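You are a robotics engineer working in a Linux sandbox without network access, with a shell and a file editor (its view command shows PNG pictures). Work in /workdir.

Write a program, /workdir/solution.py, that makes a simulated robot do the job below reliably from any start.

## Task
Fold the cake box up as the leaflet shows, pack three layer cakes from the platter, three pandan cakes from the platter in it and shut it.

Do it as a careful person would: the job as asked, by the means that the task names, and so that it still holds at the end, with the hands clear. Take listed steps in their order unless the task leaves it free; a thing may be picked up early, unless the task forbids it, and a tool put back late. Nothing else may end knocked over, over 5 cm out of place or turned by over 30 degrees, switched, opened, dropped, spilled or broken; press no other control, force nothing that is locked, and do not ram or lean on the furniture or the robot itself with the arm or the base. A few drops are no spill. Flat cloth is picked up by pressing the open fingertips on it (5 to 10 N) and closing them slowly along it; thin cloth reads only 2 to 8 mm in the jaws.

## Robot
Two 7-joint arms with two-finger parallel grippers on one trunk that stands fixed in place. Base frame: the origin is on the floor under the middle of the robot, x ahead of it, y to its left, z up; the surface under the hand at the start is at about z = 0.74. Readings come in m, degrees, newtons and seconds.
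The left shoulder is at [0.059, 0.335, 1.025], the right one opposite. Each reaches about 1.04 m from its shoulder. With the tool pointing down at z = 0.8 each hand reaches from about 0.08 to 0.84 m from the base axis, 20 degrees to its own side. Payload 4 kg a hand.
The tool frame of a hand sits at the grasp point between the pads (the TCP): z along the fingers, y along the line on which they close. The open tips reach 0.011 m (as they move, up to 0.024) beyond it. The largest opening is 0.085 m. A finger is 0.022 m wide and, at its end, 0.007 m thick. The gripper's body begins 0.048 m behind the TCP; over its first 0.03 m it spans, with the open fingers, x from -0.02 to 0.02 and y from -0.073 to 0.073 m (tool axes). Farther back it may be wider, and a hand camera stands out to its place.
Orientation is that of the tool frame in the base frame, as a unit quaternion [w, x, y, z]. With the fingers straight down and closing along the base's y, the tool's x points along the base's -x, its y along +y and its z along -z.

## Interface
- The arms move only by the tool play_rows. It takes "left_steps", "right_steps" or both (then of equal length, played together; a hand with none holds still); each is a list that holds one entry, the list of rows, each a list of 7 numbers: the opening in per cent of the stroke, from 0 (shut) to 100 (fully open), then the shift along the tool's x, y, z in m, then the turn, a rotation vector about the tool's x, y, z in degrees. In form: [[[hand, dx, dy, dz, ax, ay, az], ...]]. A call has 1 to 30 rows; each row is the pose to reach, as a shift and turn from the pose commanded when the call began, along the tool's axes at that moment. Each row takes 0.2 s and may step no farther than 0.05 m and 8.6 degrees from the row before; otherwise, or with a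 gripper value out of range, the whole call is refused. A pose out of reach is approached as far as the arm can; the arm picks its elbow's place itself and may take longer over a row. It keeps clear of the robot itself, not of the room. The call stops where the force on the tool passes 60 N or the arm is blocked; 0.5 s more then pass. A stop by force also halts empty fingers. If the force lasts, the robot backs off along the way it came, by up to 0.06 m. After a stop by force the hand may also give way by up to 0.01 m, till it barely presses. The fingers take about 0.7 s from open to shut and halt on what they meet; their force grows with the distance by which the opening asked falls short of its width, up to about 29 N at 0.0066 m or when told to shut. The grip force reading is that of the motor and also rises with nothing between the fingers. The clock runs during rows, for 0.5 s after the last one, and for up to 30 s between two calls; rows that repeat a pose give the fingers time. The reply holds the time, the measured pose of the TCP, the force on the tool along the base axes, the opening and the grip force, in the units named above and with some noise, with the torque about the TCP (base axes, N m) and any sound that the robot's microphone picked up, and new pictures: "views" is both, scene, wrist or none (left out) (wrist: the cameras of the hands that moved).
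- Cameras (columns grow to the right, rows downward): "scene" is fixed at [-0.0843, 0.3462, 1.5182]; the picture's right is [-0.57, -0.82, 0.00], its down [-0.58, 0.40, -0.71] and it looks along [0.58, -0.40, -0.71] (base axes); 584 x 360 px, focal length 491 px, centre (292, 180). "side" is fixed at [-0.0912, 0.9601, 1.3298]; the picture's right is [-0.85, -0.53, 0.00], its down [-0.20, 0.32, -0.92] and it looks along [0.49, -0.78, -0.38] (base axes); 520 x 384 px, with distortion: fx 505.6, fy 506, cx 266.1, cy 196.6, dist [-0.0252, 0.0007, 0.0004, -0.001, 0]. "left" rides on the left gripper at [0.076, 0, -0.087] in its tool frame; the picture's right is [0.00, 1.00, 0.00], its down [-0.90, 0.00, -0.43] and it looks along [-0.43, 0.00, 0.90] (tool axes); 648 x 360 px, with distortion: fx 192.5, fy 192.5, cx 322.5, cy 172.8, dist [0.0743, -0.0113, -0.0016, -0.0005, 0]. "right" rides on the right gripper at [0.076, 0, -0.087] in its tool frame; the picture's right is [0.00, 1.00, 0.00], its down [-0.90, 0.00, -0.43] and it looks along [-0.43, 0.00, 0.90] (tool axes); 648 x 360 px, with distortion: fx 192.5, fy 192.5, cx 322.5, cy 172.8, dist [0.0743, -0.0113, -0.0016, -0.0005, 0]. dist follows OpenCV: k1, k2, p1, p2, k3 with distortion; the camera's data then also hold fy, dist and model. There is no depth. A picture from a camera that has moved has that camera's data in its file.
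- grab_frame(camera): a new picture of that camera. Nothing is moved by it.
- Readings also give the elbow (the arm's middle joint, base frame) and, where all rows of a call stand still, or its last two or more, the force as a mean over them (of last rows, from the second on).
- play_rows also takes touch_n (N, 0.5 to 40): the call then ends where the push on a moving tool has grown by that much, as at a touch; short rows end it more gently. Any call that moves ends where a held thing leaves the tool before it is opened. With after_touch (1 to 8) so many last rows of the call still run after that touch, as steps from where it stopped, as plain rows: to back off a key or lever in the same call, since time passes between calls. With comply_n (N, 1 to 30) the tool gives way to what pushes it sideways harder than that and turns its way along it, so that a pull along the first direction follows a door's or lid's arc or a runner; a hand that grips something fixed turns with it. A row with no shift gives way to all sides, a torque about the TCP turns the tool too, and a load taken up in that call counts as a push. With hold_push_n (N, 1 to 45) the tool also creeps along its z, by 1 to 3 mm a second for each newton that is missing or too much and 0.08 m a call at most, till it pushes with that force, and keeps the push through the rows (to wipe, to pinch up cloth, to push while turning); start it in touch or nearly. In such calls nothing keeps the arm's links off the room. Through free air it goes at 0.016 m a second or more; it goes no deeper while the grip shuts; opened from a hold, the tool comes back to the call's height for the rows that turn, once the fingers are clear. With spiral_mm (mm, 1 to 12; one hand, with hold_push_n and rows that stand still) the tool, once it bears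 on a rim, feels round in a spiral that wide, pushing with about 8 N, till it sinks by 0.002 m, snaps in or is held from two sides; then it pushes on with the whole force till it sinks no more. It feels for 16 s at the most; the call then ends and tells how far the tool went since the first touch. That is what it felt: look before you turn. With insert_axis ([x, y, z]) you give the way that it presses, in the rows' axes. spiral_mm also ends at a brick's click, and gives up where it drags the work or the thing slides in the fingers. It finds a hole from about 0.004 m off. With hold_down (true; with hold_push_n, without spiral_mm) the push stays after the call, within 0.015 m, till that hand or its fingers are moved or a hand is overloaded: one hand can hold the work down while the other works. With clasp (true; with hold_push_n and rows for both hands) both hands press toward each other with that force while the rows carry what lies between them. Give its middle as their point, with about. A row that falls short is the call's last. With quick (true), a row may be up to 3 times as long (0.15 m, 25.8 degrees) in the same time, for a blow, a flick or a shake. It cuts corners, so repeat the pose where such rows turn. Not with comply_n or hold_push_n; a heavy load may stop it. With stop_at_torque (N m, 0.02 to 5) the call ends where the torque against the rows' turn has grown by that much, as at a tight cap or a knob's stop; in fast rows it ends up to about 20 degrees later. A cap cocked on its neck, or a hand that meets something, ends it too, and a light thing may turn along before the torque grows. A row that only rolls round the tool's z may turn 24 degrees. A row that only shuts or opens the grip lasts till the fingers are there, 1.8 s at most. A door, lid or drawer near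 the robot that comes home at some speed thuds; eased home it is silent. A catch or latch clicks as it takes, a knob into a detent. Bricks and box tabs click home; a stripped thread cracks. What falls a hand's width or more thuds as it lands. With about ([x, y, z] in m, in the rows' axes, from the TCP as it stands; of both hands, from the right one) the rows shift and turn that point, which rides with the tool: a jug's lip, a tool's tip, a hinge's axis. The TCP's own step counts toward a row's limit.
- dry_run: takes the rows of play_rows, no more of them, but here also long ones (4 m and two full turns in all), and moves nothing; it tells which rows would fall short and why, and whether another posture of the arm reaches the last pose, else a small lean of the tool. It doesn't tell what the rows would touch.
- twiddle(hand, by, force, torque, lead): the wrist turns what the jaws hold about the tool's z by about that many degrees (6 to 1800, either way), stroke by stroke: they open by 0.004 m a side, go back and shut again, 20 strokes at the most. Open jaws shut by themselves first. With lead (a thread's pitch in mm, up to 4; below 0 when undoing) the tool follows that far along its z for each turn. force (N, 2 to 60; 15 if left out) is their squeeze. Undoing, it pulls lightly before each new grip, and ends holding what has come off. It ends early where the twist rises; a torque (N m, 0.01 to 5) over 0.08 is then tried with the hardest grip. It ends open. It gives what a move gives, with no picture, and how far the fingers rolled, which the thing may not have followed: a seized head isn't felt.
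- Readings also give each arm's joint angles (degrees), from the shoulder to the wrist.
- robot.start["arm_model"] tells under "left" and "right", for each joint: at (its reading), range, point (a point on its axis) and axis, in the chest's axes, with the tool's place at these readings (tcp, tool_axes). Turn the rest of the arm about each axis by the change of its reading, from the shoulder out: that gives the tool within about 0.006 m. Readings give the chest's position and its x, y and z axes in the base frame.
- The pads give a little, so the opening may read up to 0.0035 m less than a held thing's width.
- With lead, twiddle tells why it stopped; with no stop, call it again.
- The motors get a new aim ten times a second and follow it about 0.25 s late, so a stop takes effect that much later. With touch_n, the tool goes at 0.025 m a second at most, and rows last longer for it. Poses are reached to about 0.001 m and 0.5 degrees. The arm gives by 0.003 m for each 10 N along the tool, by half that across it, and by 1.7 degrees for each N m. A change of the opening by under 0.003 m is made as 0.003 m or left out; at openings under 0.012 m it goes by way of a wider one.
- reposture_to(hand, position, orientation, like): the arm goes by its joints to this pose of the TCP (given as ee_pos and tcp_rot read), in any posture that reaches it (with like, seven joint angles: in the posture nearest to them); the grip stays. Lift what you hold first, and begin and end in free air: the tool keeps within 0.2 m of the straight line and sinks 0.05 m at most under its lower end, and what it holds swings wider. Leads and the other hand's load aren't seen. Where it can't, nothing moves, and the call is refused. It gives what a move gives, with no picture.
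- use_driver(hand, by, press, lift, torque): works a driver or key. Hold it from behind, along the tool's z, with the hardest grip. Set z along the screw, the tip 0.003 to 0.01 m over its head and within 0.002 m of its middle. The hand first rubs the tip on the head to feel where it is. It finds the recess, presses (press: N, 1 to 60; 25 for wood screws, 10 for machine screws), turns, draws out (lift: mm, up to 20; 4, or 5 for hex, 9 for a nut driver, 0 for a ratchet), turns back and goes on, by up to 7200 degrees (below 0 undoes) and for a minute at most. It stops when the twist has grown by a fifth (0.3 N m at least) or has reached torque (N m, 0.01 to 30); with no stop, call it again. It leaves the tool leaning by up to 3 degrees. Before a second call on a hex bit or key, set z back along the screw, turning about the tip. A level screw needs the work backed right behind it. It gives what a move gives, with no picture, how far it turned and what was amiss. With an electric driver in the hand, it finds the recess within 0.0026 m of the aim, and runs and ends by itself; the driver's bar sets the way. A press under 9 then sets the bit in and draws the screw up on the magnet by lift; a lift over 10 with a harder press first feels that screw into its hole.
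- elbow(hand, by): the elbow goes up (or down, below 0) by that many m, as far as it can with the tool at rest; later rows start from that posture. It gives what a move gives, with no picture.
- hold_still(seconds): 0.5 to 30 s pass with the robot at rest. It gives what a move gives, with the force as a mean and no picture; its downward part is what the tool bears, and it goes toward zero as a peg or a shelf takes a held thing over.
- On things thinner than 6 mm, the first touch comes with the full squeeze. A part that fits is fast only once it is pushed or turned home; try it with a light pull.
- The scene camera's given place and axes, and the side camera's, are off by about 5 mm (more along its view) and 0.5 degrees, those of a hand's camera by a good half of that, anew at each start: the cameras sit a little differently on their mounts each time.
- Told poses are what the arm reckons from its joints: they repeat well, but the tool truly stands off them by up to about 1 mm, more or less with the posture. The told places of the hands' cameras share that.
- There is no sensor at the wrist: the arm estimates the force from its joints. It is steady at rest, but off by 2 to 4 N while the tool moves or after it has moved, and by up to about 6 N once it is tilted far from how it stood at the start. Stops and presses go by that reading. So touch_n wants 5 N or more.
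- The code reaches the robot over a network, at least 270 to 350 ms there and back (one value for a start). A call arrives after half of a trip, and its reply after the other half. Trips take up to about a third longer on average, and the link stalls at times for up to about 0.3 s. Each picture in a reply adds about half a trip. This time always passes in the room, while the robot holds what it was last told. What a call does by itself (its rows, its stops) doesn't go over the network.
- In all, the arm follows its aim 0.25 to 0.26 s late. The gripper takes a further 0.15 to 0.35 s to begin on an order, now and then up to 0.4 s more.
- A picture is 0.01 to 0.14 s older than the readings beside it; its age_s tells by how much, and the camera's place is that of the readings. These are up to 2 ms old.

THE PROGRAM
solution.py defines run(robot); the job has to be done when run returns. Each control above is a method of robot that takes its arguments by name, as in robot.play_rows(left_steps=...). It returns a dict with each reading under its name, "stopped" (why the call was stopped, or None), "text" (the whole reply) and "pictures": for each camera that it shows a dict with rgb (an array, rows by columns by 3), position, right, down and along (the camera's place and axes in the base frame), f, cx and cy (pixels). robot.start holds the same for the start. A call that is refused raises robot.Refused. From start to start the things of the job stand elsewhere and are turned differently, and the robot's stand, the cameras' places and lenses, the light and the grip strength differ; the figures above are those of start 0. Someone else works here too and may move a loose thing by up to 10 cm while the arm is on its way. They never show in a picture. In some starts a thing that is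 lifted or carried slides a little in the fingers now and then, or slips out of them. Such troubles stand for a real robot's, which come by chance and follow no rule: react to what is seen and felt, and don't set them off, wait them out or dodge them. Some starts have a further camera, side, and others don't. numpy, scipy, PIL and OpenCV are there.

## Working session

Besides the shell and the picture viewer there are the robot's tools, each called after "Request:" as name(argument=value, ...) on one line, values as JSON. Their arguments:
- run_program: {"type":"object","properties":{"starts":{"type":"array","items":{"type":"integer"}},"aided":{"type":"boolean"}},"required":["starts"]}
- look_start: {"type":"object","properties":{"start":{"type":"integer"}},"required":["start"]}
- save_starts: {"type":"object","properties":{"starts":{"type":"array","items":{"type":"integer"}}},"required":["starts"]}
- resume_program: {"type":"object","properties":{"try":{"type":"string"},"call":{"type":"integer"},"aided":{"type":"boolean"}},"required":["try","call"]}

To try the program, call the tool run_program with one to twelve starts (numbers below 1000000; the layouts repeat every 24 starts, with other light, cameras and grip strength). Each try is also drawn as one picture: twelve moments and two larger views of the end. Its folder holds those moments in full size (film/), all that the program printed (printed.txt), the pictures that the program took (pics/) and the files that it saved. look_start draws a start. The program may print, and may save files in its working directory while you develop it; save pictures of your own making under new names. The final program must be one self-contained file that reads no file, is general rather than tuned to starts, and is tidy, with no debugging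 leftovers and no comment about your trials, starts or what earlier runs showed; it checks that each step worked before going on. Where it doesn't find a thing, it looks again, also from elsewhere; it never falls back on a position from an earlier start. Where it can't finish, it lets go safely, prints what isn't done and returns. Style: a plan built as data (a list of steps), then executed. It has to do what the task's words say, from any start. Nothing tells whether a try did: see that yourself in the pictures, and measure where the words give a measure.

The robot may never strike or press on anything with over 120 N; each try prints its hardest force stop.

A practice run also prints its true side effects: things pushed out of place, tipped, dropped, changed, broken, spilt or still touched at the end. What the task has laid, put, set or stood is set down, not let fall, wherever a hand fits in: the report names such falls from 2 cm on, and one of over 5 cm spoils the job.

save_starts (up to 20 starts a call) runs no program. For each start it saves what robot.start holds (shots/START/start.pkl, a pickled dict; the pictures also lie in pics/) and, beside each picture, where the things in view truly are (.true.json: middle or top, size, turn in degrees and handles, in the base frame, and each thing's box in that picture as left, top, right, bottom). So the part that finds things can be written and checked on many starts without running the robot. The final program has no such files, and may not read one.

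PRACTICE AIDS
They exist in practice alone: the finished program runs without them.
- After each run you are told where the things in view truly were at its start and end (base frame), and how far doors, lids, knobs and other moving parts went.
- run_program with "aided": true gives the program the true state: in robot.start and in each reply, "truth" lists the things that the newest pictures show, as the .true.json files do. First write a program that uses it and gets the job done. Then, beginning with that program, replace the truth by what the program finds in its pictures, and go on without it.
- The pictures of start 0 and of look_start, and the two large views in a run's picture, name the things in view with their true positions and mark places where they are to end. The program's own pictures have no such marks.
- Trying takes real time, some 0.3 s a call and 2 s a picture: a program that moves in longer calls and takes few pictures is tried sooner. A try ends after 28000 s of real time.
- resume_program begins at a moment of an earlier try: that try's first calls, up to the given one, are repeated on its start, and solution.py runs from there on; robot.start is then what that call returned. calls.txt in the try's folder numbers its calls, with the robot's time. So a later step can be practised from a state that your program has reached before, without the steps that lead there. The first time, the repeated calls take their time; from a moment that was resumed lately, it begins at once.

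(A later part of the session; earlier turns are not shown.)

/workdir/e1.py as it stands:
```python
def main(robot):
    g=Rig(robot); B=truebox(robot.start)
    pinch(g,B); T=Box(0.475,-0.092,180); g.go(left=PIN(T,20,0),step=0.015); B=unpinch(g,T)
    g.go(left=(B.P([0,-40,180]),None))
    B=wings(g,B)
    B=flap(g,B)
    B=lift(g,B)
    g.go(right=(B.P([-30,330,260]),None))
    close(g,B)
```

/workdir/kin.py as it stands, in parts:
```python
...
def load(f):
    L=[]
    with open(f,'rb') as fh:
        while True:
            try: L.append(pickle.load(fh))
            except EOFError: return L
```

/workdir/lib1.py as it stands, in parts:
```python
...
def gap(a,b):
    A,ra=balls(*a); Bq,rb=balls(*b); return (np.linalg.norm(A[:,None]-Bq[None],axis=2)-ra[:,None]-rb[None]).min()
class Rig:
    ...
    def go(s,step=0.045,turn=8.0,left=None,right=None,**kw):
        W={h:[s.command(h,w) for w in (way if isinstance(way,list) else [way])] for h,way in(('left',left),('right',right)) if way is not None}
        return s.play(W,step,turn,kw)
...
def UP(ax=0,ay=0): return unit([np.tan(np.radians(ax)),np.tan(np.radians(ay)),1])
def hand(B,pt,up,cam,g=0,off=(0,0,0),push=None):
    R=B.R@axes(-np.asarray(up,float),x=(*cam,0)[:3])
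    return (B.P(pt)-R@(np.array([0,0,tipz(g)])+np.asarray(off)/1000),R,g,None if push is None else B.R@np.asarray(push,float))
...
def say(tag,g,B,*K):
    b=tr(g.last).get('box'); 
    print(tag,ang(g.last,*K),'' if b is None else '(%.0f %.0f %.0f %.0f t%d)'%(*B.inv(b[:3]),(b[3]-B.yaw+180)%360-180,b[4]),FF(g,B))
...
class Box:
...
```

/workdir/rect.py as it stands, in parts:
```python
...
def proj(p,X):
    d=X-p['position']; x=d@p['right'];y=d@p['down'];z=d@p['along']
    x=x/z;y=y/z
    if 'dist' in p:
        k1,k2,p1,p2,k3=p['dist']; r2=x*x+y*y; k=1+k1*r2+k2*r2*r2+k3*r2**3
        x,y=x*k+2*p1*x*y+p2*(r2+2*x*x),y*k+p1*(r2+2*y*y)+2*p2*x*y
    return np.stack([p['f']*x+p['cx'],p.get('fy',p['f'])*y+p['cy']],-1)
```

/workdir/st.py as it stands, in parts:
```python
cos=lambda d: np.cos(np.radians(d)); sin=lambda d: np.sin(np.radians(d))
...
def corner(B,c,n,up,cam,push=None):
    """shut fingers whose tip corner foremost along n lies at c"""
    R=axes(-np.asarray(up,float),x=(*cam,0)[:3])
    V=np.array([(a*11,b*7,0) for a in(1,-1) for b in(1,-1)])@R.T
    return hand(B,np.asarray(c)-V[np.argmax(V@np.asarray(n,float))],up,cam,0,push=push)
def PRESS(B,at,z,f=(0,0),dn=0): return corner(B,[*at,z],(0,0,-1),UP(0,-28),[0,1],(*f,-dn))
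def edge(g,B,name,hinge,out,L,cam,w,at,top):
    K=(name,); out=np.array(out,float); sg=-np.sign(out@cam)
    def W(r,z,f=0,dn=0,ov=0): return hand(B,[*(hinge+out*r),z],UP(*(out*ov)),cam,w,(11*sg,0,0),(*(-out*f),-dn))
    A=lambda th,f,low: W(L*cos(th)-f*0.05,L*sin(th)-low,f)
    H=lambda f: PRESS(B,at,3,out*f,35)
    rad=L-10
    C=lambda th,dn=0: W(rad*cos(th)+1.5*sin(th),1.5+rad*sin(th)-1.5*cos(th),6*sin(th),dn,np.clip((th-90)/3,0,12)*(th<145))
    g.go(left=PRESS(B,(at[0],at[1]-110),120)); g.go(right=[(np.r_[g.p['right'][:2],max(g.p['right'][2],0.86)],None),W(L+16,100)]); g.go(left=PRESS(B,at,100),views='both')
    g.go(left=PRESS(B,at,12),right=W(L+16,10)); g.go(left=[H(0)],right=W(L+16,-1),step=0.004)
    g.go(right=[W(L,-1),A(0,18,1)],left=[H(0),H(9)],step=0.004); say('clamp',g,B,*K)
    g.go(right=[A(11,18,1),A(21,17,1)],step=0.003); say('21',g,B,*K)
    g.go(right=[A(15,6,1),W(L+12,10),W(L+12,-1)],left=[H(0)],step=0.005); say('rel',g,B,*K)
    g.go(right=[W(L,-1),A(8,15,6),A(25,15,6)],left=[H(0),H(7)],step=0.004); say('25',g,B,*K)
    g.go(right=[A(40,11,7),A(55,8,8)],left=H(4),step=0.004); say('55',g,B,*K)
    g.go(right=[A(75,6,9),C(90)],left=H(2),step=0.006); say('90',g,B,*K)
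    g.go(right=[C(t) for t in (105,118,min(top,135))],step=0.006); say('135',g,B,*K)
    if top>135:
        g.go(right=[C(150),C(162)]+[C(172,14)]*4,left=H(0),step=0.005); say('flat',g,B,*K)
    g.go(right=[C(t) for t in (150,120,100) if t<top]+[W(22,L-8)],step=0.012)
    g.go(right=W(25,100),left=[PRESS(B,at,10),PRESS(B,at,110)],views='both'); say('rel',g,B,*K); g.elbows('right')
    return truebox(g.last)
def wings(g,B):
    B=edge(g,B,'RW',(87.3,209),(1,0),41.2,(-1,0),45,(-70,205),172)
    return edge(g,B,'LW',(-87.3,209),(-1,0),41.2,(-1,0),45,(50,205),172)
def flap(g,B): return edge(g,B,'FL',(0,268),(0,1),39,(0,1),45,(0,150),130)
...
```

Request:
resume_program(try="039_start0", call=104, aided=true)

```text
start 0: the program ran to its end; ended at 484 s after 89 calls; force stops 0; side effects: none; picture: runs/047_start0/film.png
truly, at the start (base frame, m): cake box middle [0.507, -0.184, 0.741], turned -159.0 degrees; layer cake middle [0.502, 0.212, 0.755], turned -82.0 degrees; cake box inside top [0.507, -0.185, 0.743], turned -159.0 degrees; layer cake middle [0.363, 0.197, 0.755], turned -80.0 degrees; layer cake middle [0.433, 0.204, 0.755], turned -89.0 degrees; pandan cake middle [0.37, 0.127, 0.755], turned -84.0 degrees; pandan cake middle [0.51, 0.142, 0.755], turned 16.0 degrees; pandan cake middle [0.44, 0.135, 0.755], turned -34.0 degrees; platter middle [0.436, 0.171, 0.746], turned -84.0 degrees; cake box front wall middle [0.47, -0.089, 0.741], turned to -0.0 degrees (shut 90.0, open 0.0); cake box right front ear middle [0.362, -0.13, 0.741], turned to -0.0 degrees (shut 90.0, open 0.0); cake box wall top middle [0.46, -0.064, 0.741], turned to -0.0 degrees (shut 90.0, open 0.0); cake box right side middle [0.399, -0.226, 0.741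], turned to 0.0 degrees (shut 90.0, open 0.0); cake box inner wall middle [0.45, -0.038, 0.741], turned to 0.0 degrees (shut 90.0, open 0.0); cake box left front ear middle [0.578, -0.046, 0.741], turned to -0.0 degrees (shut 90.0, open 0.0); cake box back wall middle [0.544, -0.278, 0.741], turned to -0.0 degrees (shut 90.0, open 0.0)
truly, at the end (base frame, m): cake box middle [0.477, -0.085, 0.741], turned -180.0 degrees; layer cake middle [0.502, 0.212, 0.755], turned -82.0 degrees; cake box inside top [0.477, -0.087, 0.743], turned -180.0 degrees; layer cake middle [0.363, 0.197, 0.755], turned -80.0 degrees; layer cake middle [0.433, 0.204, 0.755], turned -89.0 degrees; pandan cake middle [0.37, 0.127, 0.755], turned -84.0 degrees; pandan cake middle [0.51, 0.142, 0.755], turned 16.0 degrees; pandan cake middle [0.44, 0.135, 0.755], turned -34.0 degrees; cake box lid middle [0.478, -0.19, 0.848], turned to 49.9 degrees (shut 90.0, open 0.0); cake box wall top middle [0.477, -0.012, 0.791], turned to 78.8 degrees (shut 90.0, open 0.0); cake box lid flap middle [0.477, -0.165, 0.924], turned to 68.3 degrees (shut 90.0, open 0.0); cake box left lid wing middle [0.563, -0.171, 0.849], turned to 93.3 degrees (shut 90.0, open 0.0); cake box back wall middle [0.478, -0.179, 0.759], turned to 44.9 degrees (shut 90.0, open 0.0); cake box inner wall middle [0.477, -0.015, 0.768], turned to 100.2 degrees (shut 90.0, open 0.0); cake box front wall middle [0.477, -0.008, 0.766], turned to 89.5 degrees (shut 90.0, open 0.0); cake box left back ear middle [0.541, -0.159, 0.765], turned to 89.1 degrees (shut 90.0, open 0.0)
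truly, parts that move: cake box front wall turns from 90 (shut) to 0 (open) degrees: -0 at the start, -0 to 90.4 on the way, 89.5 at the end; cake box right front ear turns from 90 (shut) to 0 (open) degrees: -0 at the start, -0 to 89.9 on the way, 89.6 at the end; cake box wall top turns from 90 (shut) to 0 (open) degrees: -0 at the start, -0 to 82.4 on the way, 78.8 at the end; cake box right side turns from 90 (shut) to 0 (open) degrees: 0 at the start, 0 to 89 on the way, 88.7 at the end; cake box inner wall turns from 90 (shut) to 0 (open) degrees: 0 at the start, 0 to 100.2 on the way, 100.2 at the end; cake box left front ear turns from 90 (shut) to 0 (open) degrees: -0 at the start, -0 to 89.6 on the way, 89.6 at the end; cake box back wall turns from 90 (shut) to 0 (open) degrees: -0 at the start, -0.1 to 90.5 on the way, 44.9 at the end; cake box left side turns from 90 (shut) to 0 (open) degrees: 91.5 at the start, 91.5 to 91.5 on the way, 91.5 at the end
2.0 (1 0 2 0 t0) l[-2,-3,28] r[-1,0,16]
rel LW=93.4 (1 0 2 0 t0) l[-2,1,-2] r[0,0,-1]
clamp FL=0.1 (0 0 2 0 t0) l[1,-11,32] r[1,23,1]
21 FL=19.1 (0 0 2 0 t0) l[1,-12,31] r[0,22,1]
rel FL=5.6 (0 0 2 0 t0) l[0,-3,29] r[1,-1,3]
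25 FL=22.3 (0 -1 2 0 t0) l[0,-9,31] r[0,20,3]
55 FL=64.8 (-1 -1 2 0 t0) l[0,-7,31] r[-1,5,2]
90 FL=94.5 (-1 -1 2 0 t0) l[0,-6,31] r[-2,4,-2]
135 FL=133.5 (-1 -1 2 0 t0) l[1,-5,30] r[-1,4,1]
rel FL=67.6 (-1 -1 2 0 t0) l[-1,0,-1] r[0,0,-2]
pinch 0.0096
pitch BW=None LID=-0.4 FL=67.6 RW=None LW=None (0 -2 20 0 t14) l[-2,0,-1] r[-1,-1,1]
under BW=None LID=5.2 FL=67.6 RW=None LW=93.4 (-0 1 2 0 t0) l[-2,-2,1] r[-1,2,0]
b42 BW=None LID=13.0 FL=67.6 RW=None LW=93.4 (-0 2 3 0 t1) l[-1,-2,1] r[1,0,-1]
b68 BW=None LID=11.2 FL=67.6 RW=None LW=93.4 (-0 1 3 0 t1) l[-2,-2,0] r[0,2,-1]
b90 BW=None LID=13.1 FL=67.6 RW=None LW=93.4 (-0 1 3 0 t1) l[-2,-2,1] r[-1,0,0]
back BW=None LID=1.8 FL=67.6 RW=None LW=93.4 (-0 1 2 0 t0) l[-2,0,0] r[0,0,0]
free BW=None LID=None FL=67.6 RW=None LW=93.4 (-0 1 1 0 t0) l[-1,-1,-2] r[1,0,0]
ready BW=None LID=0.1 FL=67.6 RW=None LW=None (0 0 1 0 t0) l[-2,-1,-2] r[-1,0,1]
(65, 9) BW=None LID=3.6 FL=67.6 RW=9.5 LW=93.4 (0 0 2 0 t1) l[-1,-1,-2] r[0,1,0]
(89, 16) BW=None LID=12.7 FL=67.6 RW=9.5 LW=93.4 (-0 -1 2 0 t0) l[-2,-2,-2] r[0,2,0]
(90, 42) BW=90.5 LID=40.9 FL=67.6 RW=9.5 LW=93.4 (1 -1 1 0 t0) l[-2,-2,-2] r[0,1,2]
(90, 65) BW=90.5 LID=64.9 FL=67.6 RW=None LW=93.3 (-0 -1 1 0 t0) l[-2,-1,-3] r[0,1,2]
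C BW=90.5 LID=63.5 FL=67.5 RW=9.5 LW=93.3 (1 -3 1 0 t0) l[-1,-1,-1] r[1,0,2]
touch BW=90.4 LID=63.9 FL=86.7 RW=9.5 LW=93.3 (1 -3 1 0 t0) l[-3,-3,0] r[1,1,2]
e24 BW=90.5 LID=65.6 FL=103.3 RW=None LW=93.3 (2 -3 1 0 t0) l[-3,-5,1] r[1,2,3]
e22 BW=89.6 LID=68.8 FL=111.0 RW=None LW=93.3 (2 -2 1 0 t0) l[-1,-4,0] r[2,1,3]
e20 BW=87.8 LID=72.8 FL=115.7 RW=None LW=93.3 (1 -2 1 0 t0) l[-1,-3,0] r[1,2,4]
e16 BW=87.1 LID=77.3 FL=115.6 RW=None LW=93.3 (1 -1 1 0 t0) l[-2,-3,0] r[0,1,4]
e13 BW=87.3 LID=79.4 FL=111.5 RW=None LW=93.3 (1 -1 1 0 t0) l[-1,-2,-1] r[2,2,7]
e8 BW=87.3 LID=83.3 FL=92.8 RW=None LW=93.3 (1 -1 1 0 t0) l[-1,0,-1] r[1,-3,6]
e1 BW=87.3 LID=89.6 FL=89.5 RW=None LW=93.3 (1 -1 1 0 t0) l[-2,0,-1] r[-1,-3,8]
free BW=None LID=50.9 FL=68.2 RW=-2.1 LW=93.3 (1 -8 1 0 t0) l[-1,0,-2] r[1,1,-1]
press BW=None LID=78.4 FL=101.2 RW=None LW=None (1 -8 8 0 t5) l[-4,-2,2] r[1,1,-1]
free BW=None LID=49.9 FL=68.3 RW=-2.1 LW=93.3 (1 -8 1 0 t0) l[-2,0,-2] r[1,1,-1]
end BW=44.9 LID=49.9 FL=68.3 RW=None LW=93.3 (1 -8 1 0 t0) l[-2,0,-1] r[0,-1,1]
```

```bash
cd /workdir; head -30 runs/047_start0/printed.txt
```

```text
pinch 0.0096
unpinch  (-0 1 2 0 t0) l[-1,0,-1] r[-1,0,-1]
clamp RW=0.3 (-2 1 2 0 t0) l[-9,-1,20] r[15,1,-1]
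21 RW=13.1 (-3 1 4 0 t1) l[-9,0,20] r[15,2,-2]
rel RW=-0.0 (-3 1 2 0 t0) l[-3,-2,24] r[0,1,0]
25 RW=12.1 (-3 1 3 0 t1) l[-7,-1,22] r[14,2,-2]
55 RW=9.5 (-6 1 2 0 t0) l[-9,1,20] r[0,1,0]
90 RW=9.5 (-6 1 2 0 t0) l[-8,1,21] r[0,1,-1]
135 RW=9.5 (-6 1 2 0 t0) l[-8,1,21] r[0,1,0]
flat RW=9.5 (-5 1 2 0 t0) l[-6,0,22] r[-1,2,1]
rel RW=9.5 (-3 -0 1 0 t0) l[-2,-1,-2] r[-1,1,-1]
clamp LW=1.3 (0 0 2 0 t0) l[4,-3,30] r[-18,,0,,5]
21 LW=19.2 (1 0 2 0 t0) l[5,-3,30] r[-19,,2,,0]
rel LW=5.4 (1 0 2 0 t0) l[-2,-3,28] r[1,1,4]
25 LW=20.0 (1 0 2 0 t0) l[4,-2,30] r[-19,,1,,0]
55 LW=50.4 (1 0 2 0 t0) l[1,-2,29] r[-11,,1,,4]
90 LW=92.9 (1 0 2 0 t0) l[-1,-2,28] r[-5,0,-3]
135 LW=136.4 (1 0 2 0 t0) l[-1,-2,28] r[-5,1,1]
flat LW=172.0 (1 0 2 0 t0) l[-2,-3,28] r[-1,0,16]
rel LW=93.4 (1 0 2 0 t0) l[-2,1,-2] r[0,0,-1]
clamp FL=0.1 (0 0 2 0 t0) l[1,-11,32] r[1,23,1]
21 FL=19.1 (0 0 2 0 t0) l[1,-12,31] r[0,22,1]
rel FL=5.6 (0 0 2 0 t0) l[0,-3,29] r[1,-1,3]
25 FL=22.3 (0 -1 2 0 t0) l[0,-9,31] r[0,20,3]
55 FL=64.8 (-1 -1 2 0 t0) l[0,-7,31] r[-1,5,2]
90 FL=94.5 (-1 -1 2 0 t0) l[0,-6,31] r[-2,4,-2]
135 FL=133.5 (-1 -1 2 0 t0) l[1,-5,30] r[-1,4,1]
rel FL=67.6 (-1 -1 2 0 t0) l[-1,0,-1] r[0,0,-2]
pinch 0.0096
pitch BW=None LID=-0.4 FL=67.6 RW=None LW=None (0 -2 20 0 t14) l[-2,0,-1] r[-1,-1,1]
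```

```bash
cd /workdir; python3 - <<'E'
s=open('st.py').read()
s=s.replace("def edge(g,B,name,hinge,out,L,cam,w,at,top):","def edge(g,B,name,hinge,out,L,cam,w,at,top,at2=None):")
s=s.replace("""    g.go(right=[C(t) for t in (105,118,min(top,135))]""","""    if at2:
        g.go(right=[A(60,0,8),A(40,0,8)],step=0.01); g.go(left=[PRESS(B,at,10),PRESS(B,at2,10)],step=0.02); at=at2; g.go(left=H(0),step=0.005)
        g.go(right=[A(60,4,8),A(75,6,9),C(90)],left=H(2),step=0.008)
    g.go(right=[C(t) for t in (105,118,min(top,135))]""")
s=s.replace("(-70,205),172","(-5,205),172,(-65,205)").replace("(50,205),172","(5,205),172,(50,205)")
open('st.py','w').write(s)
E
cat lib1.py st.py e1.py > solution.py; python3 mock.py 039 7 | tail
```

```text
pinch 0.0452
unpinch; clamp; 21; rel; 25; gap 2 row 5/6
55; gap -12 row 4/5
ABORT hands would touch

calls 17 time 33.8
```

```bash
cd /workdir; cat lib1.py st.py > /tmp/t.py; cat >> /tmp/t.py <<'E'
B=Box(0.475,-0.092,180); hinge=np.array([87.3,209]); out=np.array([1,0.]); L=41.2; rad=31
def W(r,z,ov=0,ly=0): return hand(B,[*(hinge+out*r),z],UP(ov,ly),(-1,0),45,(11,0,0))
for lean_ in (28,38):
  for lx in (0,-12):
    for x in (0,-20,-35,-50,-65):
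        P=corner(B,[x,200,3],(0,0,-1),UP(lx,-lean_),[0,1])
        print(lean_,lx,x,[round(1000*gap(P[:3],W(rad*cos(t),rad*sin(t),np.clip((t-90)/3,0,12)*(t<145))[:3])) for t in (55,75,90,120,150,172)])
E
python3 /tmp/t.py
```

```text
28 0 0 [-6, -16, -23, -18, -33, -23]
28 0 -20 [13, 3, -5, 1, -24, -19]
28 0 -35 [27, 18, 10, 16, -13, -10]
28 0 -50 [40, 32, 24, 31, 1, 2]
28 0 -65 [49, 46, 39, 45, 15, 12]
28 -12 0 [10, 0, -8, -1, -27, -21]
28 -12 -20 [21, 20, 12, 18, -11, -9]
28 -12 -35 [27, 26, 25, 31, 2, 1]
28 -12 -50 [36, 33, 30, 37, 11, 4]
28 -12 -65 [46, 42, 37, 45, 14, 6]
38 0 0 [-7, -16, -24, -18, -32, -22]
38 0 -20 [13, 3, -5, 1, -24, -18]
38 0 -35 [27, 18, 10, 15, -12, -9]
38 0 -50 [42, 32, 24, 30, 1, 3]
38 0 -65 [57, 47, 39, 45, 15, 15]
38 -12 0 [9, 0, -8, -2, -28, -21]
38 -12 -20 [29, 19, 11, 17, -12, -9]
38 -12 -35 [39, 34, 26, 32, 2, 3]
38 -12 -50 [46, 44, 41, 47, 16, 16]
38 -12 -65 [55, 52, 48, 55, 28, 20]
```

```bash
cd /workdir; python3 - <<'E'
s=open('st.py').read()
old=s[s.index("    g.go(right=[A(75,6,9),C(90)],left=H(2),step=0.006); say('90'"):s.index("    g.go(right=[C(t) for t in (105,118,min(top,135))]")]
new="""    if at2:
        g.go(right=[A(25,0,8)],step=0.01); g.go(left=[PRESS(B,at,10),PRESS(B,at2,10)],step=0.02); at=at2; g.go(left=H(0),step=0.005)
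        g.go(right=[A(40,6,7),A(55,8,8)],left=H(4),step=0.006); say('55',g,B,*K)
    g.go(right=[A(75,6,9),C(90)],left=H(2),step=0.006); say('90',g,B,*K)
"""
s=s.replace(old,new)
s=s.replace("(-5,205),172,(-65,205)","(-15,205),172,(-60,205)").replace("(5,205),172,(50,205)","(15,205),172,(50,205)")
open('st.py','w').write(s)
E
cat lib1.py st.py e1.py > solution.py; python3 mock.py 039 7 | tail
```

```text
pinch 0.0452
unpinch; clamp; 21; rel; 25; 55; 55; 90; 135; flat; rel; clamp; 21; rel; 25; 55; 55; 90; 135; flat; rel; clamp; 21; rel; 25; 55; 90; 135; rel; pinch 0.0452
pitch; under; b42; b68; b90; back; free; ready; (65, 9); (89, 16); (90, 42); (90, 65); C; touch; e24; e22; e20; e16; e13; e8; e1; free; press; free; end; 
calls 93 time 190.39999999999992
```

Request:
resume_program(try="039_start0", call=104, aided=true)

```text
start 0: the program ran to its end; ended at 496 s after 97 calls; force stops 0; side effects: none; picture: runs/048_start0/film.png
truly, at the start (base frame, m): cake box middle [0.507, -0.184, 0.741], turned -159.0 degrees; layer cake middle [0.502, 0.212, 0.755], turned -82.0 degrees; cake box inside top [0.507, -0.185, 0.743], turned -159.0 degrees; layer cake middle [0.363, 0.197, 0.755], turned -80.0 degrees; layer cake middle [0.433, 0.204, 0.755], turned -89.0 degrees; pandan cake middle [0.37, 0.127, 0.755], turned -84.0 degrees; pandan cake middle [0.51, 0.142, 0.755], turned 16.0 degrees; pandan cake middle [0.44, 0.135, 0.755], turned -34.0 degrees; platter middle [0.436, 0.171, 0.746], turned -84.0 degrees; cake box front wall middle [0.47, -0.089, 0.741], turned to -0.0 degrees (shut 90.0, open 0.0); cake box right front ear middle [0.362, -0.13, 0.741], turned to -0.0 degrees (shut 90.0, open 0.0); cake box wall top middle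 [0.46, -0.064, 0.741], turned to -0.0 degrees (shut 90.0, open 0.0); cake box right side middle [0.399, -0.226, 0.741], turned to 0.0 degrees (shut 90.0, open 0.0); cake box inner wall middle [0.45, -0.038, 0.741], turned to 0.0 degrees (shut 90.0, open 0.0); cake box left front ear middle [0.578, -0.046, 0.741], turned to -0.0 degrees (shut 90.0, open 0.0); cake box back wall middle [0.544, -0.278, 0.741], turned to -0.0 degrees (shut 90.0, open 0.0)
truly, at the end (base frame, m): cake box middle [0.475, -0.093, 0.741], turned -180.0 degrees; layer cake middle [0.502, 0.212, 0.755], turned -82.0 degrees; cake box inside top [0.475, -0.095, 0.743], turned -180.0 degrees; layer cake middle [0.363, 0.197, 0.755], turned -80.0 degrees; layer cake middle [0.433, 0.204, 0.755], turned -89.0 degrees; pandan cake middle [0.37, 0.127, 0.755], turned -84.0 degrees; pandan cake middle [0.51, 0.142, 0.755], turned 16.0 degrees; pandan cake middle [0.44, 0.135, 0.755], turned -34.0 degrees; cake box wall top middle [0.475, -0.019, 0.791], turned to 79.0 degrees (shut 90.0, open 0.0); cake box lid middle [0.475, -0.1, 0.789], turned to 94.0 degrees (shut 90.0, open 0.0); cake box inner wall middle [0.475, -0.023, 0.768], turned to 100.0 degrees (shut 90.0, open 0.0); cake box lid flap middle [0.475, -0.028, 0.766], turned to 85.7 degrees (shut 90.0, open 0.0); cake box front wall middle [0.475, -0.016, 0.766], turned to 89.5 degrees (shut 90.0, open 0.0); cake box left back ear middle [0.539, -0.166, 0.765], turned to 89.5 degrees (shut 90.0, open 0.0); cake box back wall middle [0.475, -0.171, 0.766], turned to 87.5 degrees (shut 90.0, open 0.0); cake box left lid wing middle [0.562, -0.097, 0.77], turned to 92.6 degrees (shut 90.0, open 0.0)
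truly, parts that move: cake box front wall turns from 90 (shut) to 0 (open) degrees: -0 at the start, -0 to 90.4 on the way, 89.5 at the end; cake box right front ear turns from 90 (shut) to 0 (open) degrees: -0 at the start, -0 to 89.9 on the way, 89.6 at the end; cake box wall top turns from 90 (shut) to 0 (open) degrees: -0 at the start, -0 to 82.4 on the way, 79 at the end; cake box right side turns from 90 (shut) to 0 (open) degrees: 0 at the start, 0 to 89.1 on the way, 89.1 at the end; cake box inner wall turns from 90 (shut) to 0 (open) degrees: 0 at the start, 0 to 100 on the way, 100 at the end; cake box left front ear turns from 90 (shut) to 0 (open) degrees: -0 at the start, -0 to 89.6 on the way, 89.6 at the end; cake box back wall turns from 90 (shut) to 0 (open) degrees: -0 at the start, -0.1 to 90.5 on the way, 87.5 at the end; cake box left side turns from 90 (shut) to 0 (open) degrees: 91.5 at the start, 91.5 to 91.5 on the way, 91.5 at the end
0 (1 -1 2 0 t0) l[-1,-3,28] r[-2,0,13]
rel LW=93.2 (1 -1 2 0 t0) l[-1,1,-2] r[0,0,-1]
clamp FL=0.2 (0 0 2 0 t0) l[0,-11,31] r[-3,22,0]
21 FL=20.8 (-1 -0 2 0 t0) l[0,-11,31] r[-3,20,2]
rel FL=5.7 (-1 -0 2 0 t0) l[0,-4,28] r[-1,0,1]
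25 FL=22.7 (-1 -0 2 0 t0) l[0,-9,30] r[-2,20,3]
55 FL=63.4 (-1 -0 2 0 t0) l[-1,-6,28] r[-1,6,3]
90 FL=93.2 (-1 -0 2 0 t0) l[0,-5,28] r[-1,4,-2]
135 FL=132.5 (-1 -0 2 0 t0) l[0,-6,28] r[1,4,2]
rel FL=67.3 (0 0 2 0 t0) l[-1,-2,0] r[-1,1,0]
pinch 0.0096
pitch BW=None LID=-0.4 FL=67.2 RW=None LW=None (0 -1 20 0 t14) l[-2,1,-1] r[1,-2,1]
under BW=None LID=5.3 FL=67.2 RW=None LW=93.2 (-1 1 2 0 t0) l[-3,-2,-2] r[1,0,-1]
b42 BW=None LID=13.0 FL=67.2 RW=None LW=93.2 (-1 2 4 0 t1) l[-2,0,-1] r[0,1,-1]
b68 BW=None LID=11.5 FL=67.2 RW=None LW=93.2 (-1 1 3 0 t1) l[-2,-1,-1] r[1,1,0]
b90 BW=None LID=13.1 FL=67.2 RW=None LW=93.2 (-0 2 3 0 t1) l[-2,-2,0] r[-1,2,0]
back BW=None LID=1.9 FL=67.2 RW=None LW=93.2 (-0 2 2 0 t0) l[-3,-1,-1] r[1,-1,0]
free BW=None LID=None FL=67.2 RW=None LW=93.2 (-0 2 1 0 t0) l[-3,1,0] r[1,0,0]
ready BW=None LID=0.1 FL=67.2 RW=None LW=None (-1 -0 1 0 t0) l[-2,0,-2] r[0,0,0]
(65, 9) BW=None LID=3.7 FL=67.2 RW=92.3 LW=93.1 (0 0 2 0 t1) l[-2,-1,-1] r[0,1,1]
(89, 16) BW=None LID=12.6 FL=67.2 RW=92.3 LW=93.1 (-1 -0 2 0 t0) l[-2,-1,-1] r[1,1,1]
(90, 42) BW=90.5 LID=40.6 FL=67.2 RW=92.3 LW=93.1 (0 0 1 0 t0) l[-2,-1,-1] r[0,1,1]
(90, 65) BW=90.5 LID=63.7 FL=67.2 RW=92.3 LW=93.1 (0 0 1 0 t0) l[-2,-1,-1] r[-1,-1,1]
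C BW=90.5 LID=62.8 FL=67.2 RW=92.3 LW=93.1 (0 -4 1 0 t0) l[0,-2,-1] r[1,0,2]
touch BW=90.2 LID=63.2 FL=88.5 RW=92.3 LW=93.1 (0 -3 1 0 t0) l[-2,-3,0] r[1,1,1]
e24 BW=90.5 LID=64.8 FL=103.2 RW=92.3 LW=93.1 (0 -3 1 0 t0) l[-3,-4,0] r[1,2,2]
e22 BW=89.8 LID=67.8 FL=109.8 RW=92.3 LW=93.1 (0 -2 1 0 t0) l[-1,-3,0] r[1,2,2]
e20 BW=88.6 LID=70.7 FL=116.6 RW=92.3 LW=93.1 (0 -2 1 0 t0) l[-3,-3,0] r[1,2,2]
e16 BW=88.0 LID=75.6 FL=115.5 RW=92.3 LW=93.1 (0 -2 1 0 t0) l[-2,-3,1] r[0,3,4]
e13 BW=86.9 LID=78.9 FL=110.3 RW=92.3 LW=93.1 (0 -2 1 0 t0) l[-1,-3,-1] r[1,4,4]
e8 BW=86.7 LID=84.9 FL=91.7 RW=91.9 LW=None (0 -2 1 0 t0) l[-2,1,0] r[2,0,2]
e1 BW=87.4 LID=91.7 FL=87.8 RW=91.5 LW=None (0 -2 1 0 t0) l[-2,1,0] r[2,-1,2]
free BW=None LID=92.0 FL=87.6 RW=91.5 LW=92.6 (1 -1 1 0 t0) l[-2,1,0] r[0,0,0]
press BW=None LID=93.9 FL=85.9 RW=91.5 LW=92.6 (1 -1 1 0 t0) l[-2,0,1] r[0,0,0]
free BW=None LID=94.0 FL=85.7 RW=91.5 LW=92.6 (1 -1 1 0 t0) l[-1,0,-2] r[0,0,0]
end BW=87.5 LID=94.0 FL=85.7 RW=None LW=92.6 (1 -1 1 0 t0) l[-1,0,-2] r[1,-2,0]
```

View /workdir/runs/048_start0/film.png

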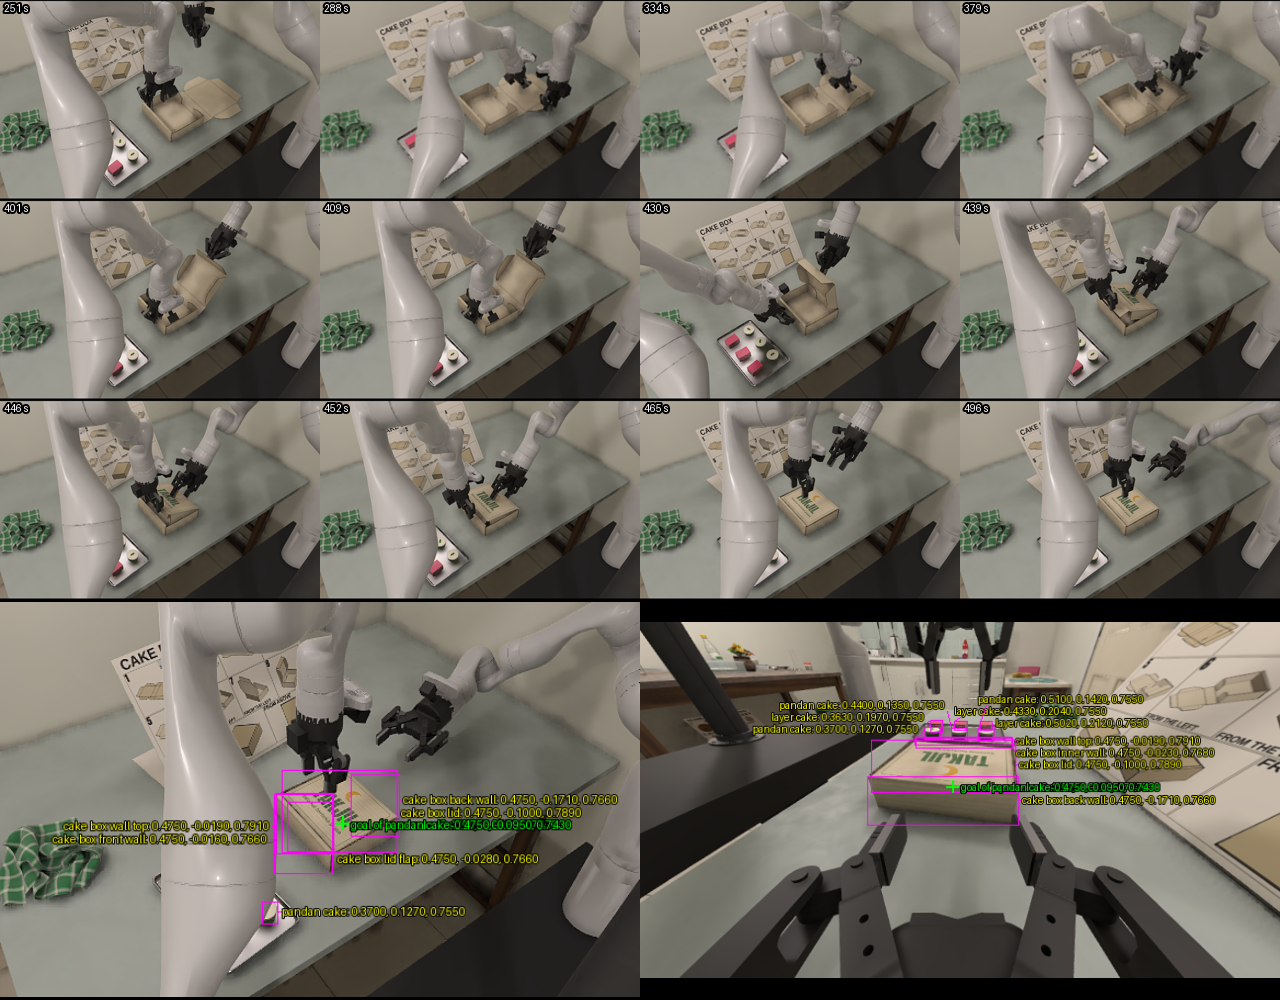

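```bash
cd /workdir; cp st.py st_048.py; cp lib1.py lib1_048.py; head -24 runs/048_start0/printed.txt; echo; cat runs/038_start0/printed.txt; cat rect.py; python3 - <<'E'
import json,glob
for s in range(24):
    T=json.load(open(glob.glob(f'/workdir/shots/{s}/pics/*scene.true.json')[0]))
    T=T if isinstance(T,list) else T['things']
    A=[]
    for f in glob.glob(f'/workdir/shots/{s}/pics/*.true.json'):
        t=json.load(open(f)); A+= t if isinstance(t,list) else t['things']
    b=[t for t in A if t['name']=='cake box']; p=[t for t in A if t['name']=='platter']
    import pickle; st=pickle.load(open(f'/workdir/shots/{s}/start.pkl','rb'))
    print(s,b[0]['centre'][:2] if b else None,b[0]['yaw']%360 if b else None,p[0]['centre'][:2] if p else None,p[0]['yaw'] if p else None,list(st['pictures']),st['left_ee_pos'],st['right_ee_pos'])
E
```

```text
pinch 0.0096
unpinch  (-0 1 2 0 t0) l[-1,0,0] r[-1,0,-1]
clamp RW=0.4 (-3 1 2 0 t0) l[-6,-3,22] r[14,2,-2]
21 RW=20.8 (-3 1 2 0 t0) l[-6,-3,22] r[14,3,-2]
rel RW=6.0 (-3 1 2 0 t0) l[-2,-1,24] r[0,1,0]
25 RW=22.6 (-3 1 2 0 t0) l[-6,-1,22] r[14,-1,-1]
55 RW=51.2 (-3 1 2 0 t0) l[-4,-1,23] r[9,1,3]
55 RW=51.9 (-2 0 2 0 t0) l[-2,-2,25] r[9,1,4]
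90 RW=89.8 (-2 0 2 0 t0) l[-2,-1,25] r[3,0,1]
135 RW=130.8 (-2 0 2 0 t0) l[-2,-1,25] r[3,1,1]
gap 2 row 4/10
flat RW=172.0 (-2 0 2 0 t0) l[0,-1,25] r[-3,0,8]
gap 3 row 0/8
rel RW=92.3 (-2 0 2 0 t0) l[-2,0,-2] r[0,0,-1]
clamp LW=0.4 (0 0 2 0 t0) l[6,-4,28] r[-19,,1,,2]
21 LW=20.1 (1 0 2 0 t0) l[7,-4,28] r[-19,,2,,0]
rel LW=5.6 (1 0 2 0 t0) l[0,-4,27] r[-2,1,2]
25 LW=22.2 (1 0 2 0 t0) l[5,-4,28] r[-17,,2,-1]
55 LW=53.6 (1 0 2 0 t0) l[3,-3,26] r[-10,,2,,5]
55 LW=56.3 (1 -1 2 0 t0) l[3,-3,29] r[-7,0,2]
90 LW=90.6 (1 -1 2 0 t0) l[1,-3,29] r[-4,0,-1]
135 LW=134.3 (1 -1 2 0 t0) l[1,-3,28] r[-3,0,2]
flat LW=172.0 (1 -1 2 0 t0) l[-1,-3,28] r[-2,0,13]
rel LW=93.2 (1 -1 2 0 t0) l[-1,1,-2] r[0,0,-1]

hold  (-1 0 1 0 t0) l[-1,1,-2] r[2,1,22]
clamp FW=0.0 TOP=-0.0 IW=-0.0 RS=76.8 LS=81.6 (-1 0 1 0 t0) l[1,-14,,1] r[1,5,34]
22 FW=-0.0 TOP=19.4 IW=31.0 RS=76.8 LS=81.6 (-1 0 1 0 t0) l[0,-14,,6] r[1,5,34]
rel FW=None TOP=5.8 IW=12.0 RS=76.8 LS=81.6 (-1 0 1 0 t0) l[-1,0,-1] r[1,0,34]
A18 FW=-0.0 TOP=13.8 IW=24.9 RS=76.8 LS=81.6 (-1 0 1 0 t0) l[-3,-10,,2] r[1,1,34]
A42 FW=11.8 TOP=22.2 IW=38.4 RS=76.8 LS=81.6 (-1 0 1 0 t0) l[-2,-5,-1] r[1,0,34]
A66 FW=36.0 TOP=23.8 IW=39.5 RS=76.8 LS=None (-1 0 1 0 t0) l[-1,-4,1] r[1,0,34]
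T(55, 112) FW=42.9 TOP=28.9 IW=46.7 RS=76.8 LS=None RFE=90.7 LFE=None (-1 0 1 0 t0) l[-5,-5,3] r[1,1,35]
T(72, 130) FW=55.5 TOP=32.8 IW=49.5 RS=76.8 LS=None RFE=90.7 LFE=None (-1 0 1 0 t0) l[-4,-4,3] r[1,1,34]
T(85, 150) FW=75.3 TOP=32.6 IW=47.6 RS=76.8 LS=None RFE=90.7 LFE=None (-1 0 1 0 t0) l[-3,1,2] r[1,0,34]
T(85, 170) FW=75.6 TOP=38.1 IW=54.2 RS=76.9 LS=None RFE=91.4 LFE=None (-1 0 1 0 t0) l[-2,1,6] r[0,1,34]
T(85, 190) FW=91.1 TOP=38.4 IW=54.6 RS=81.8 LS=None RFE=113.5 LFE=None (-1 0 1 0 t0) l[0,0,10] r[1,0,34]
T(86, 205) FW=91.6 TOP=39.1 IW=54.6 RS=82.5 LS=None RFE=114.5 LFE=None (-1 0 1 0 t0) l[2,-1,20] r[0,1,34]
off FW=92.5 TOP=37.9 IW=55.5 RS=82.1 LS=82.3 RFE=107.2 LFE=108.8 (-1 1 1 0 t0) l[2,0,25] r[-1,2,-1]
over FW=91.9 TOP=30.9 IW=70.0 RS=83.4 LS=83.7 RFE=105.1 LFE=106.8 (-1 1 1 0 t0) l[0,-1,21] r[5,8,26]
230 FW=88.0 TOP=45.3 IW=87.8 RS=84.8 LS=84.8 RFE=89.7 LFE=89.7 (-2 -8 2 1 t0) l[-2,0,-2] r[0,2,3]
straddle FW=88.1 TOP=43.8 IW=89.3 RS=84.7 LS=84.7 RFE=89.8 LFE=89.8 (-5 -5 1 5 t0) l[-2,-1,0] r[-1,2,2]
w18 FW=89.3 TOP=45.3 IW=112.9 RS=86.2 LS=86.2 RFE=89.5 LFE=89.5 (4 -1 3 -1 t1) l[-2,1,-1] r[-1,1,-1]
w0 FW=90.6 TOP=57.3 IW=121.9 RS=87.6 LS=87.6 RFE=90.0 LFE=90.0 (3 1 2 0 t0) l[-2,0,0] r[1,0,-1]
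[] 0.0093
down FW=90.5 TOP=58.6 IW=120.7 RS=87.7 LS=87.7 RFE=90.0 LFE=90.0 (3 -0 2 0 t0) l[-2,-1,7] r[1,0,-1]
ear FW=90.5 TOP=60.0 IW=119.5 RS=88.7 LS=None RFE=90.0 LFE=None RBE=94.1 LBE=90.8 (3 -1 1 0 t0) l[-3,-1,7] r[-2,-1,16]
ear FW=90.5 TOP=60.4 IW=119.1 RS=89.1 LS=91.9 RFE=90.0 LFE=None RBE=None LBE=92.3 (3 -1 1 0 t0) l[-3,0,6] r[-1,2,20]
up FW=90.5 TOP=60.3 IW=119.1 RS=89.1 LS=91.8 RFE=90.0 LFE=90.0 RBE=91.5 LBE=None (3 -1 2 0 t0) l[-2,-1,6] r[0,0,-1]
down10 FW=90.5 TOP=60.6 IW=118.9 RS=89.1 LS=91.8 RFE=90.0 LFE=90.0 (3 -1 2 0 t0) l[-2,-2,22] r[0,0,8]
[] 0.0093
down20 FW=90.5 TOP=61.3 IW=118.3 RS=89.1 LS=91.8 RFE=90.0 LFE=89.9 (3 -1 2 0 t0) l[-2,-1,22] r[-1,-1,17]
[] 0.0093
down30 FW=90.2 TOP=67.8 IW=112.2 RS=89.1 LS=91.8 RFE=89.7 LFE=89.7 (3 -1 2 0 t0) l[-3,-1,20] r[0,0,27]
[] 0.0093
down40 FW=89.9 TOP=70.9 IW=109.2 RS=89.1 LS=91.8 RFE=89.6 LFE=89.6 (3 -1 2 0 t0) l[-3,0,20] r[-2,0,34]
[] 0.0093
open FW=89.5 TOP=84.2 IW=95.0 RS=89.0 LS=91.5 RFE=89.6 LFE=89.6 (3 -1 2 0 t0) l[-2,-1,0] r[0,1,18]
['heard: click, click']
up FW=89.4 TOP=84.1 IW=95.0 RS=89.0 LS=91.5 RFE=89.6 LFE=89.6 (4 -0 2 0 t0) l[-2,0,-1] r[-3,0,0]
import pickle,cv2,numpy as np,sys
def unit(v): v=np.asarray(v,float); return v/np.linalg.norm(v)
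def proj(p,X):
    d=X-p['position']; x=d@p['right'];y=d@p['down'];z=d@p['along']
    x=x/z;y=y/z
    if 'dist' in p:
        k1,k2,p1,p2,k3=p['dist']; r2=x*x+y*y; k=1+k1*r2+k2*r2*r2+k3*r2**3
        x,y=x*k+2*p1*x*y+p2*(r2+2*x*x),y*k+p1*(r2+2*y*y)+2*p2*x*y
    return np.stack([p['f']*x+p['cx'],p.get('fy',p['f'])*y+p['cy']],-1)
0 [0.507, -0.184] 201.0 [0.436, 0.171] -84.0 ['scene', 'right', 'left', 'side'] [0.4849, 0.2438, 1.0473] [0.4379, -0.1402, 1.0779]
1 [0.479, -0.254] 182.0 None None ['scene', 'right', 'left', 'side'] [0.5183, 0.1626, 1.0316] [0.5374, -0.323, 0.9999]
2 [0.491, -0.181] 171.0 [0.458, 0.143] 94.0 ['scene', 'right', 'left', 'side'] [0.4754, 0.2635, 1.0209] [0.4457, -0.1134, 1.056]
3 [0.48, -0.103] 198.0 [0.43, 0.255] -25.0 ['scene', 'right', 'left', 'side'] [0.572, 0.3884, 0.9955] [0.3754, -0.0204, 1.0122]
4 [0.507, -0.235] 159.0 [0.452, 0.205] 115.0 ['scene', 'right', 'left', 'side'] [0.4902, 0.2346, 1.0525] [0.5337, -0.1005, 0.9947]
5 [0.444, -0.119] 214.0 None None ['scene', 'right', 'left', 'side'] [0.4839, 0.4242, 1.0604] [0.457, -0.0524, 0.9919]
6 [0.389, -0.072] 174.0 None None ['scene', 'right', 'left', 'side'] [0.5183, 0.5152, 1.009] [0.3757, -0.0223, 1.0026]
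7 [0.569, -0.185] 197.0 [0.537, 0.121] 107.0 ['scene', 'right', 'left', 'side'] [0.4711, 0.2707, 1.0646] [0.4391, -0.1372, 1.0724]
8 [0.445, -0.152] 172.0 None None ['scene', 'right', 'left', 'side'] [0.4906, 0.3388, 1.044] [0.5211, -0.1537, 0.9995]
9 [0.522, -0.209] 196.0 [0.517, 0.117] -115.0 ['scene', 'right', 'left', 'side'] [0.5048, 0.201, 0.9949] [0.4393, -0.1349, 1.0654]
10 [0.448, -0.206] 181.0 None None ['scene', 'right', 'left', 'side'] [0.4194, 0.1888, 1.0673] [0.528, -0.1282, 0.9855]
11 [0.47, -0.277] 206.0 None None ['scene', 'right', 'left', 'side'] [0.4998, 0.214, 1.0147] [0.4749, -0.2642, 1.0066]
12 [0.488, -0.237] 161.0 None None ['scene', 'right', 'left', 'side'] [0.4861, 0.2432, 1.0742] [0.5049, -0.2016, 1.0538]
13 [0.401, -0.13] 157.0 None None ['scene', 'right', 'left', 'side'] [0.4895, 0.4164, 1.0429] [0.4519, -0.0835, 1.049]
14 [0.473, -0.287] 189.0 [0.506, 0.079] 70.0 ['scene', 'right', 'left', 'side'] [0.5039, 0.203, 1.0506] [0.4777, -0.2594, 1.0493]
15 [0.528, -0.189] 189.0 [0.52, 0.196] -88.0 ['scene', 'right', 'left', 'side'] [0.4798, 0.2561, 1.0062] [0.5339, -0.1, 0.9799]
16 [0.418, -0.111] 198.0 None None ['scene', 'right', 'left', 'side'] [0.5504, 0.5138, 1.0086] [0.4565, -0.0528, 1.0038]
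17 [0.497, -0.301] 187.0 [0.454, 0.045] -110.0 ['scene', 'right', 'left', 'side'] [0.5307, 0.1162, 0.9933] [0.4707, -0.2719, 1.0154]
18 [0.358, -0.169] 209.0 [0.43, 0.129] 160.0 ['scene', 'right', 'left', 'side'] [0.4241, 0.1796, 1.0771] [0.4981, -0.2173, 1.0382]
19 [0.504, -0.165] 190.0 None None ['scene', 'right', 'left', 'side'] [0.4654, 0.2806, 1.02] [0.5354, -0.09, 0.9861]
20 [0.443, -0.093] 161.0 [0.41, 0.261] 154.0 ['scene', 'right', 'left', 'side'] [0.4948, 0.4437, 1.0386] [0.377, -0.0027, 1.053]
21 [0.519, -0.319] 168.0 [0.591, -0.011] 113.0 ['scene', 'right', 'left', 'side'] [0.5359, 0.089, 0.9795] [0.549, -0.303, 0.9932]
22 [0.452, -0.132] 177.0 [0.437, 0.247] -128.0 ['scene', 'right', 'left', 'side'] [0.4513, 0.303, 1.0324] [0.4575, -0.0533, 0.9827]
23 [0.531, -0.226] 166.0 None None ['scene', 'right', 'left', 'side'] [0.4264, 0.1721, 1.0779] [0.4961, -0.2226, 0.9918]
```

```bash
cd /workdir; python3 - <<'E'
import pickle,cv2,numpy as np
from rect import proj
# top-down rectification of scene + side views on the table plane
xs=np.arange(1.1,0.15,-0.004); ys=np.arange(0.6,-1.0,-0.004)
X=np.stack(np.meshgrid(xs,ys,indexing='ij'),-1); X=np.concatenate([X,np.full(X.shape[:2]+(1,),0.74)],-1)
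T=[]
for s in range(24):
    st=pickle.load(open(f'shots/{s}/start.pkl','rb')); p=st['pictures']['scene']
    p={k:(np.array(v) if isinstance(v,list) else v) for k,v in p.items()}
    uv=proj(p,X).astype(np.float32); I=cv2.remap(p['rgb'][:,:,::-1].copy(),uv[...,0],uv[...,1],cv2.INTER_LINEAR)
    for y in (0,-0.4,-0.75): j=int((0.6-y)/0.004); I[::4,j]=(0,0,255)
    for x in (0.3,0.7): i=int((1.1-x)/0.004); I[i,::4]=(0,0,255)
    cv2.putText(I,str(s),(3,20),0,0.7,(0,255,255),2); T.append(I)
cv2.imwrite('v/a.png',np.vstack([np.hstack(T[i:i+4]) for i in range(0,24,4)]))
E
```

```text
(no output)
```

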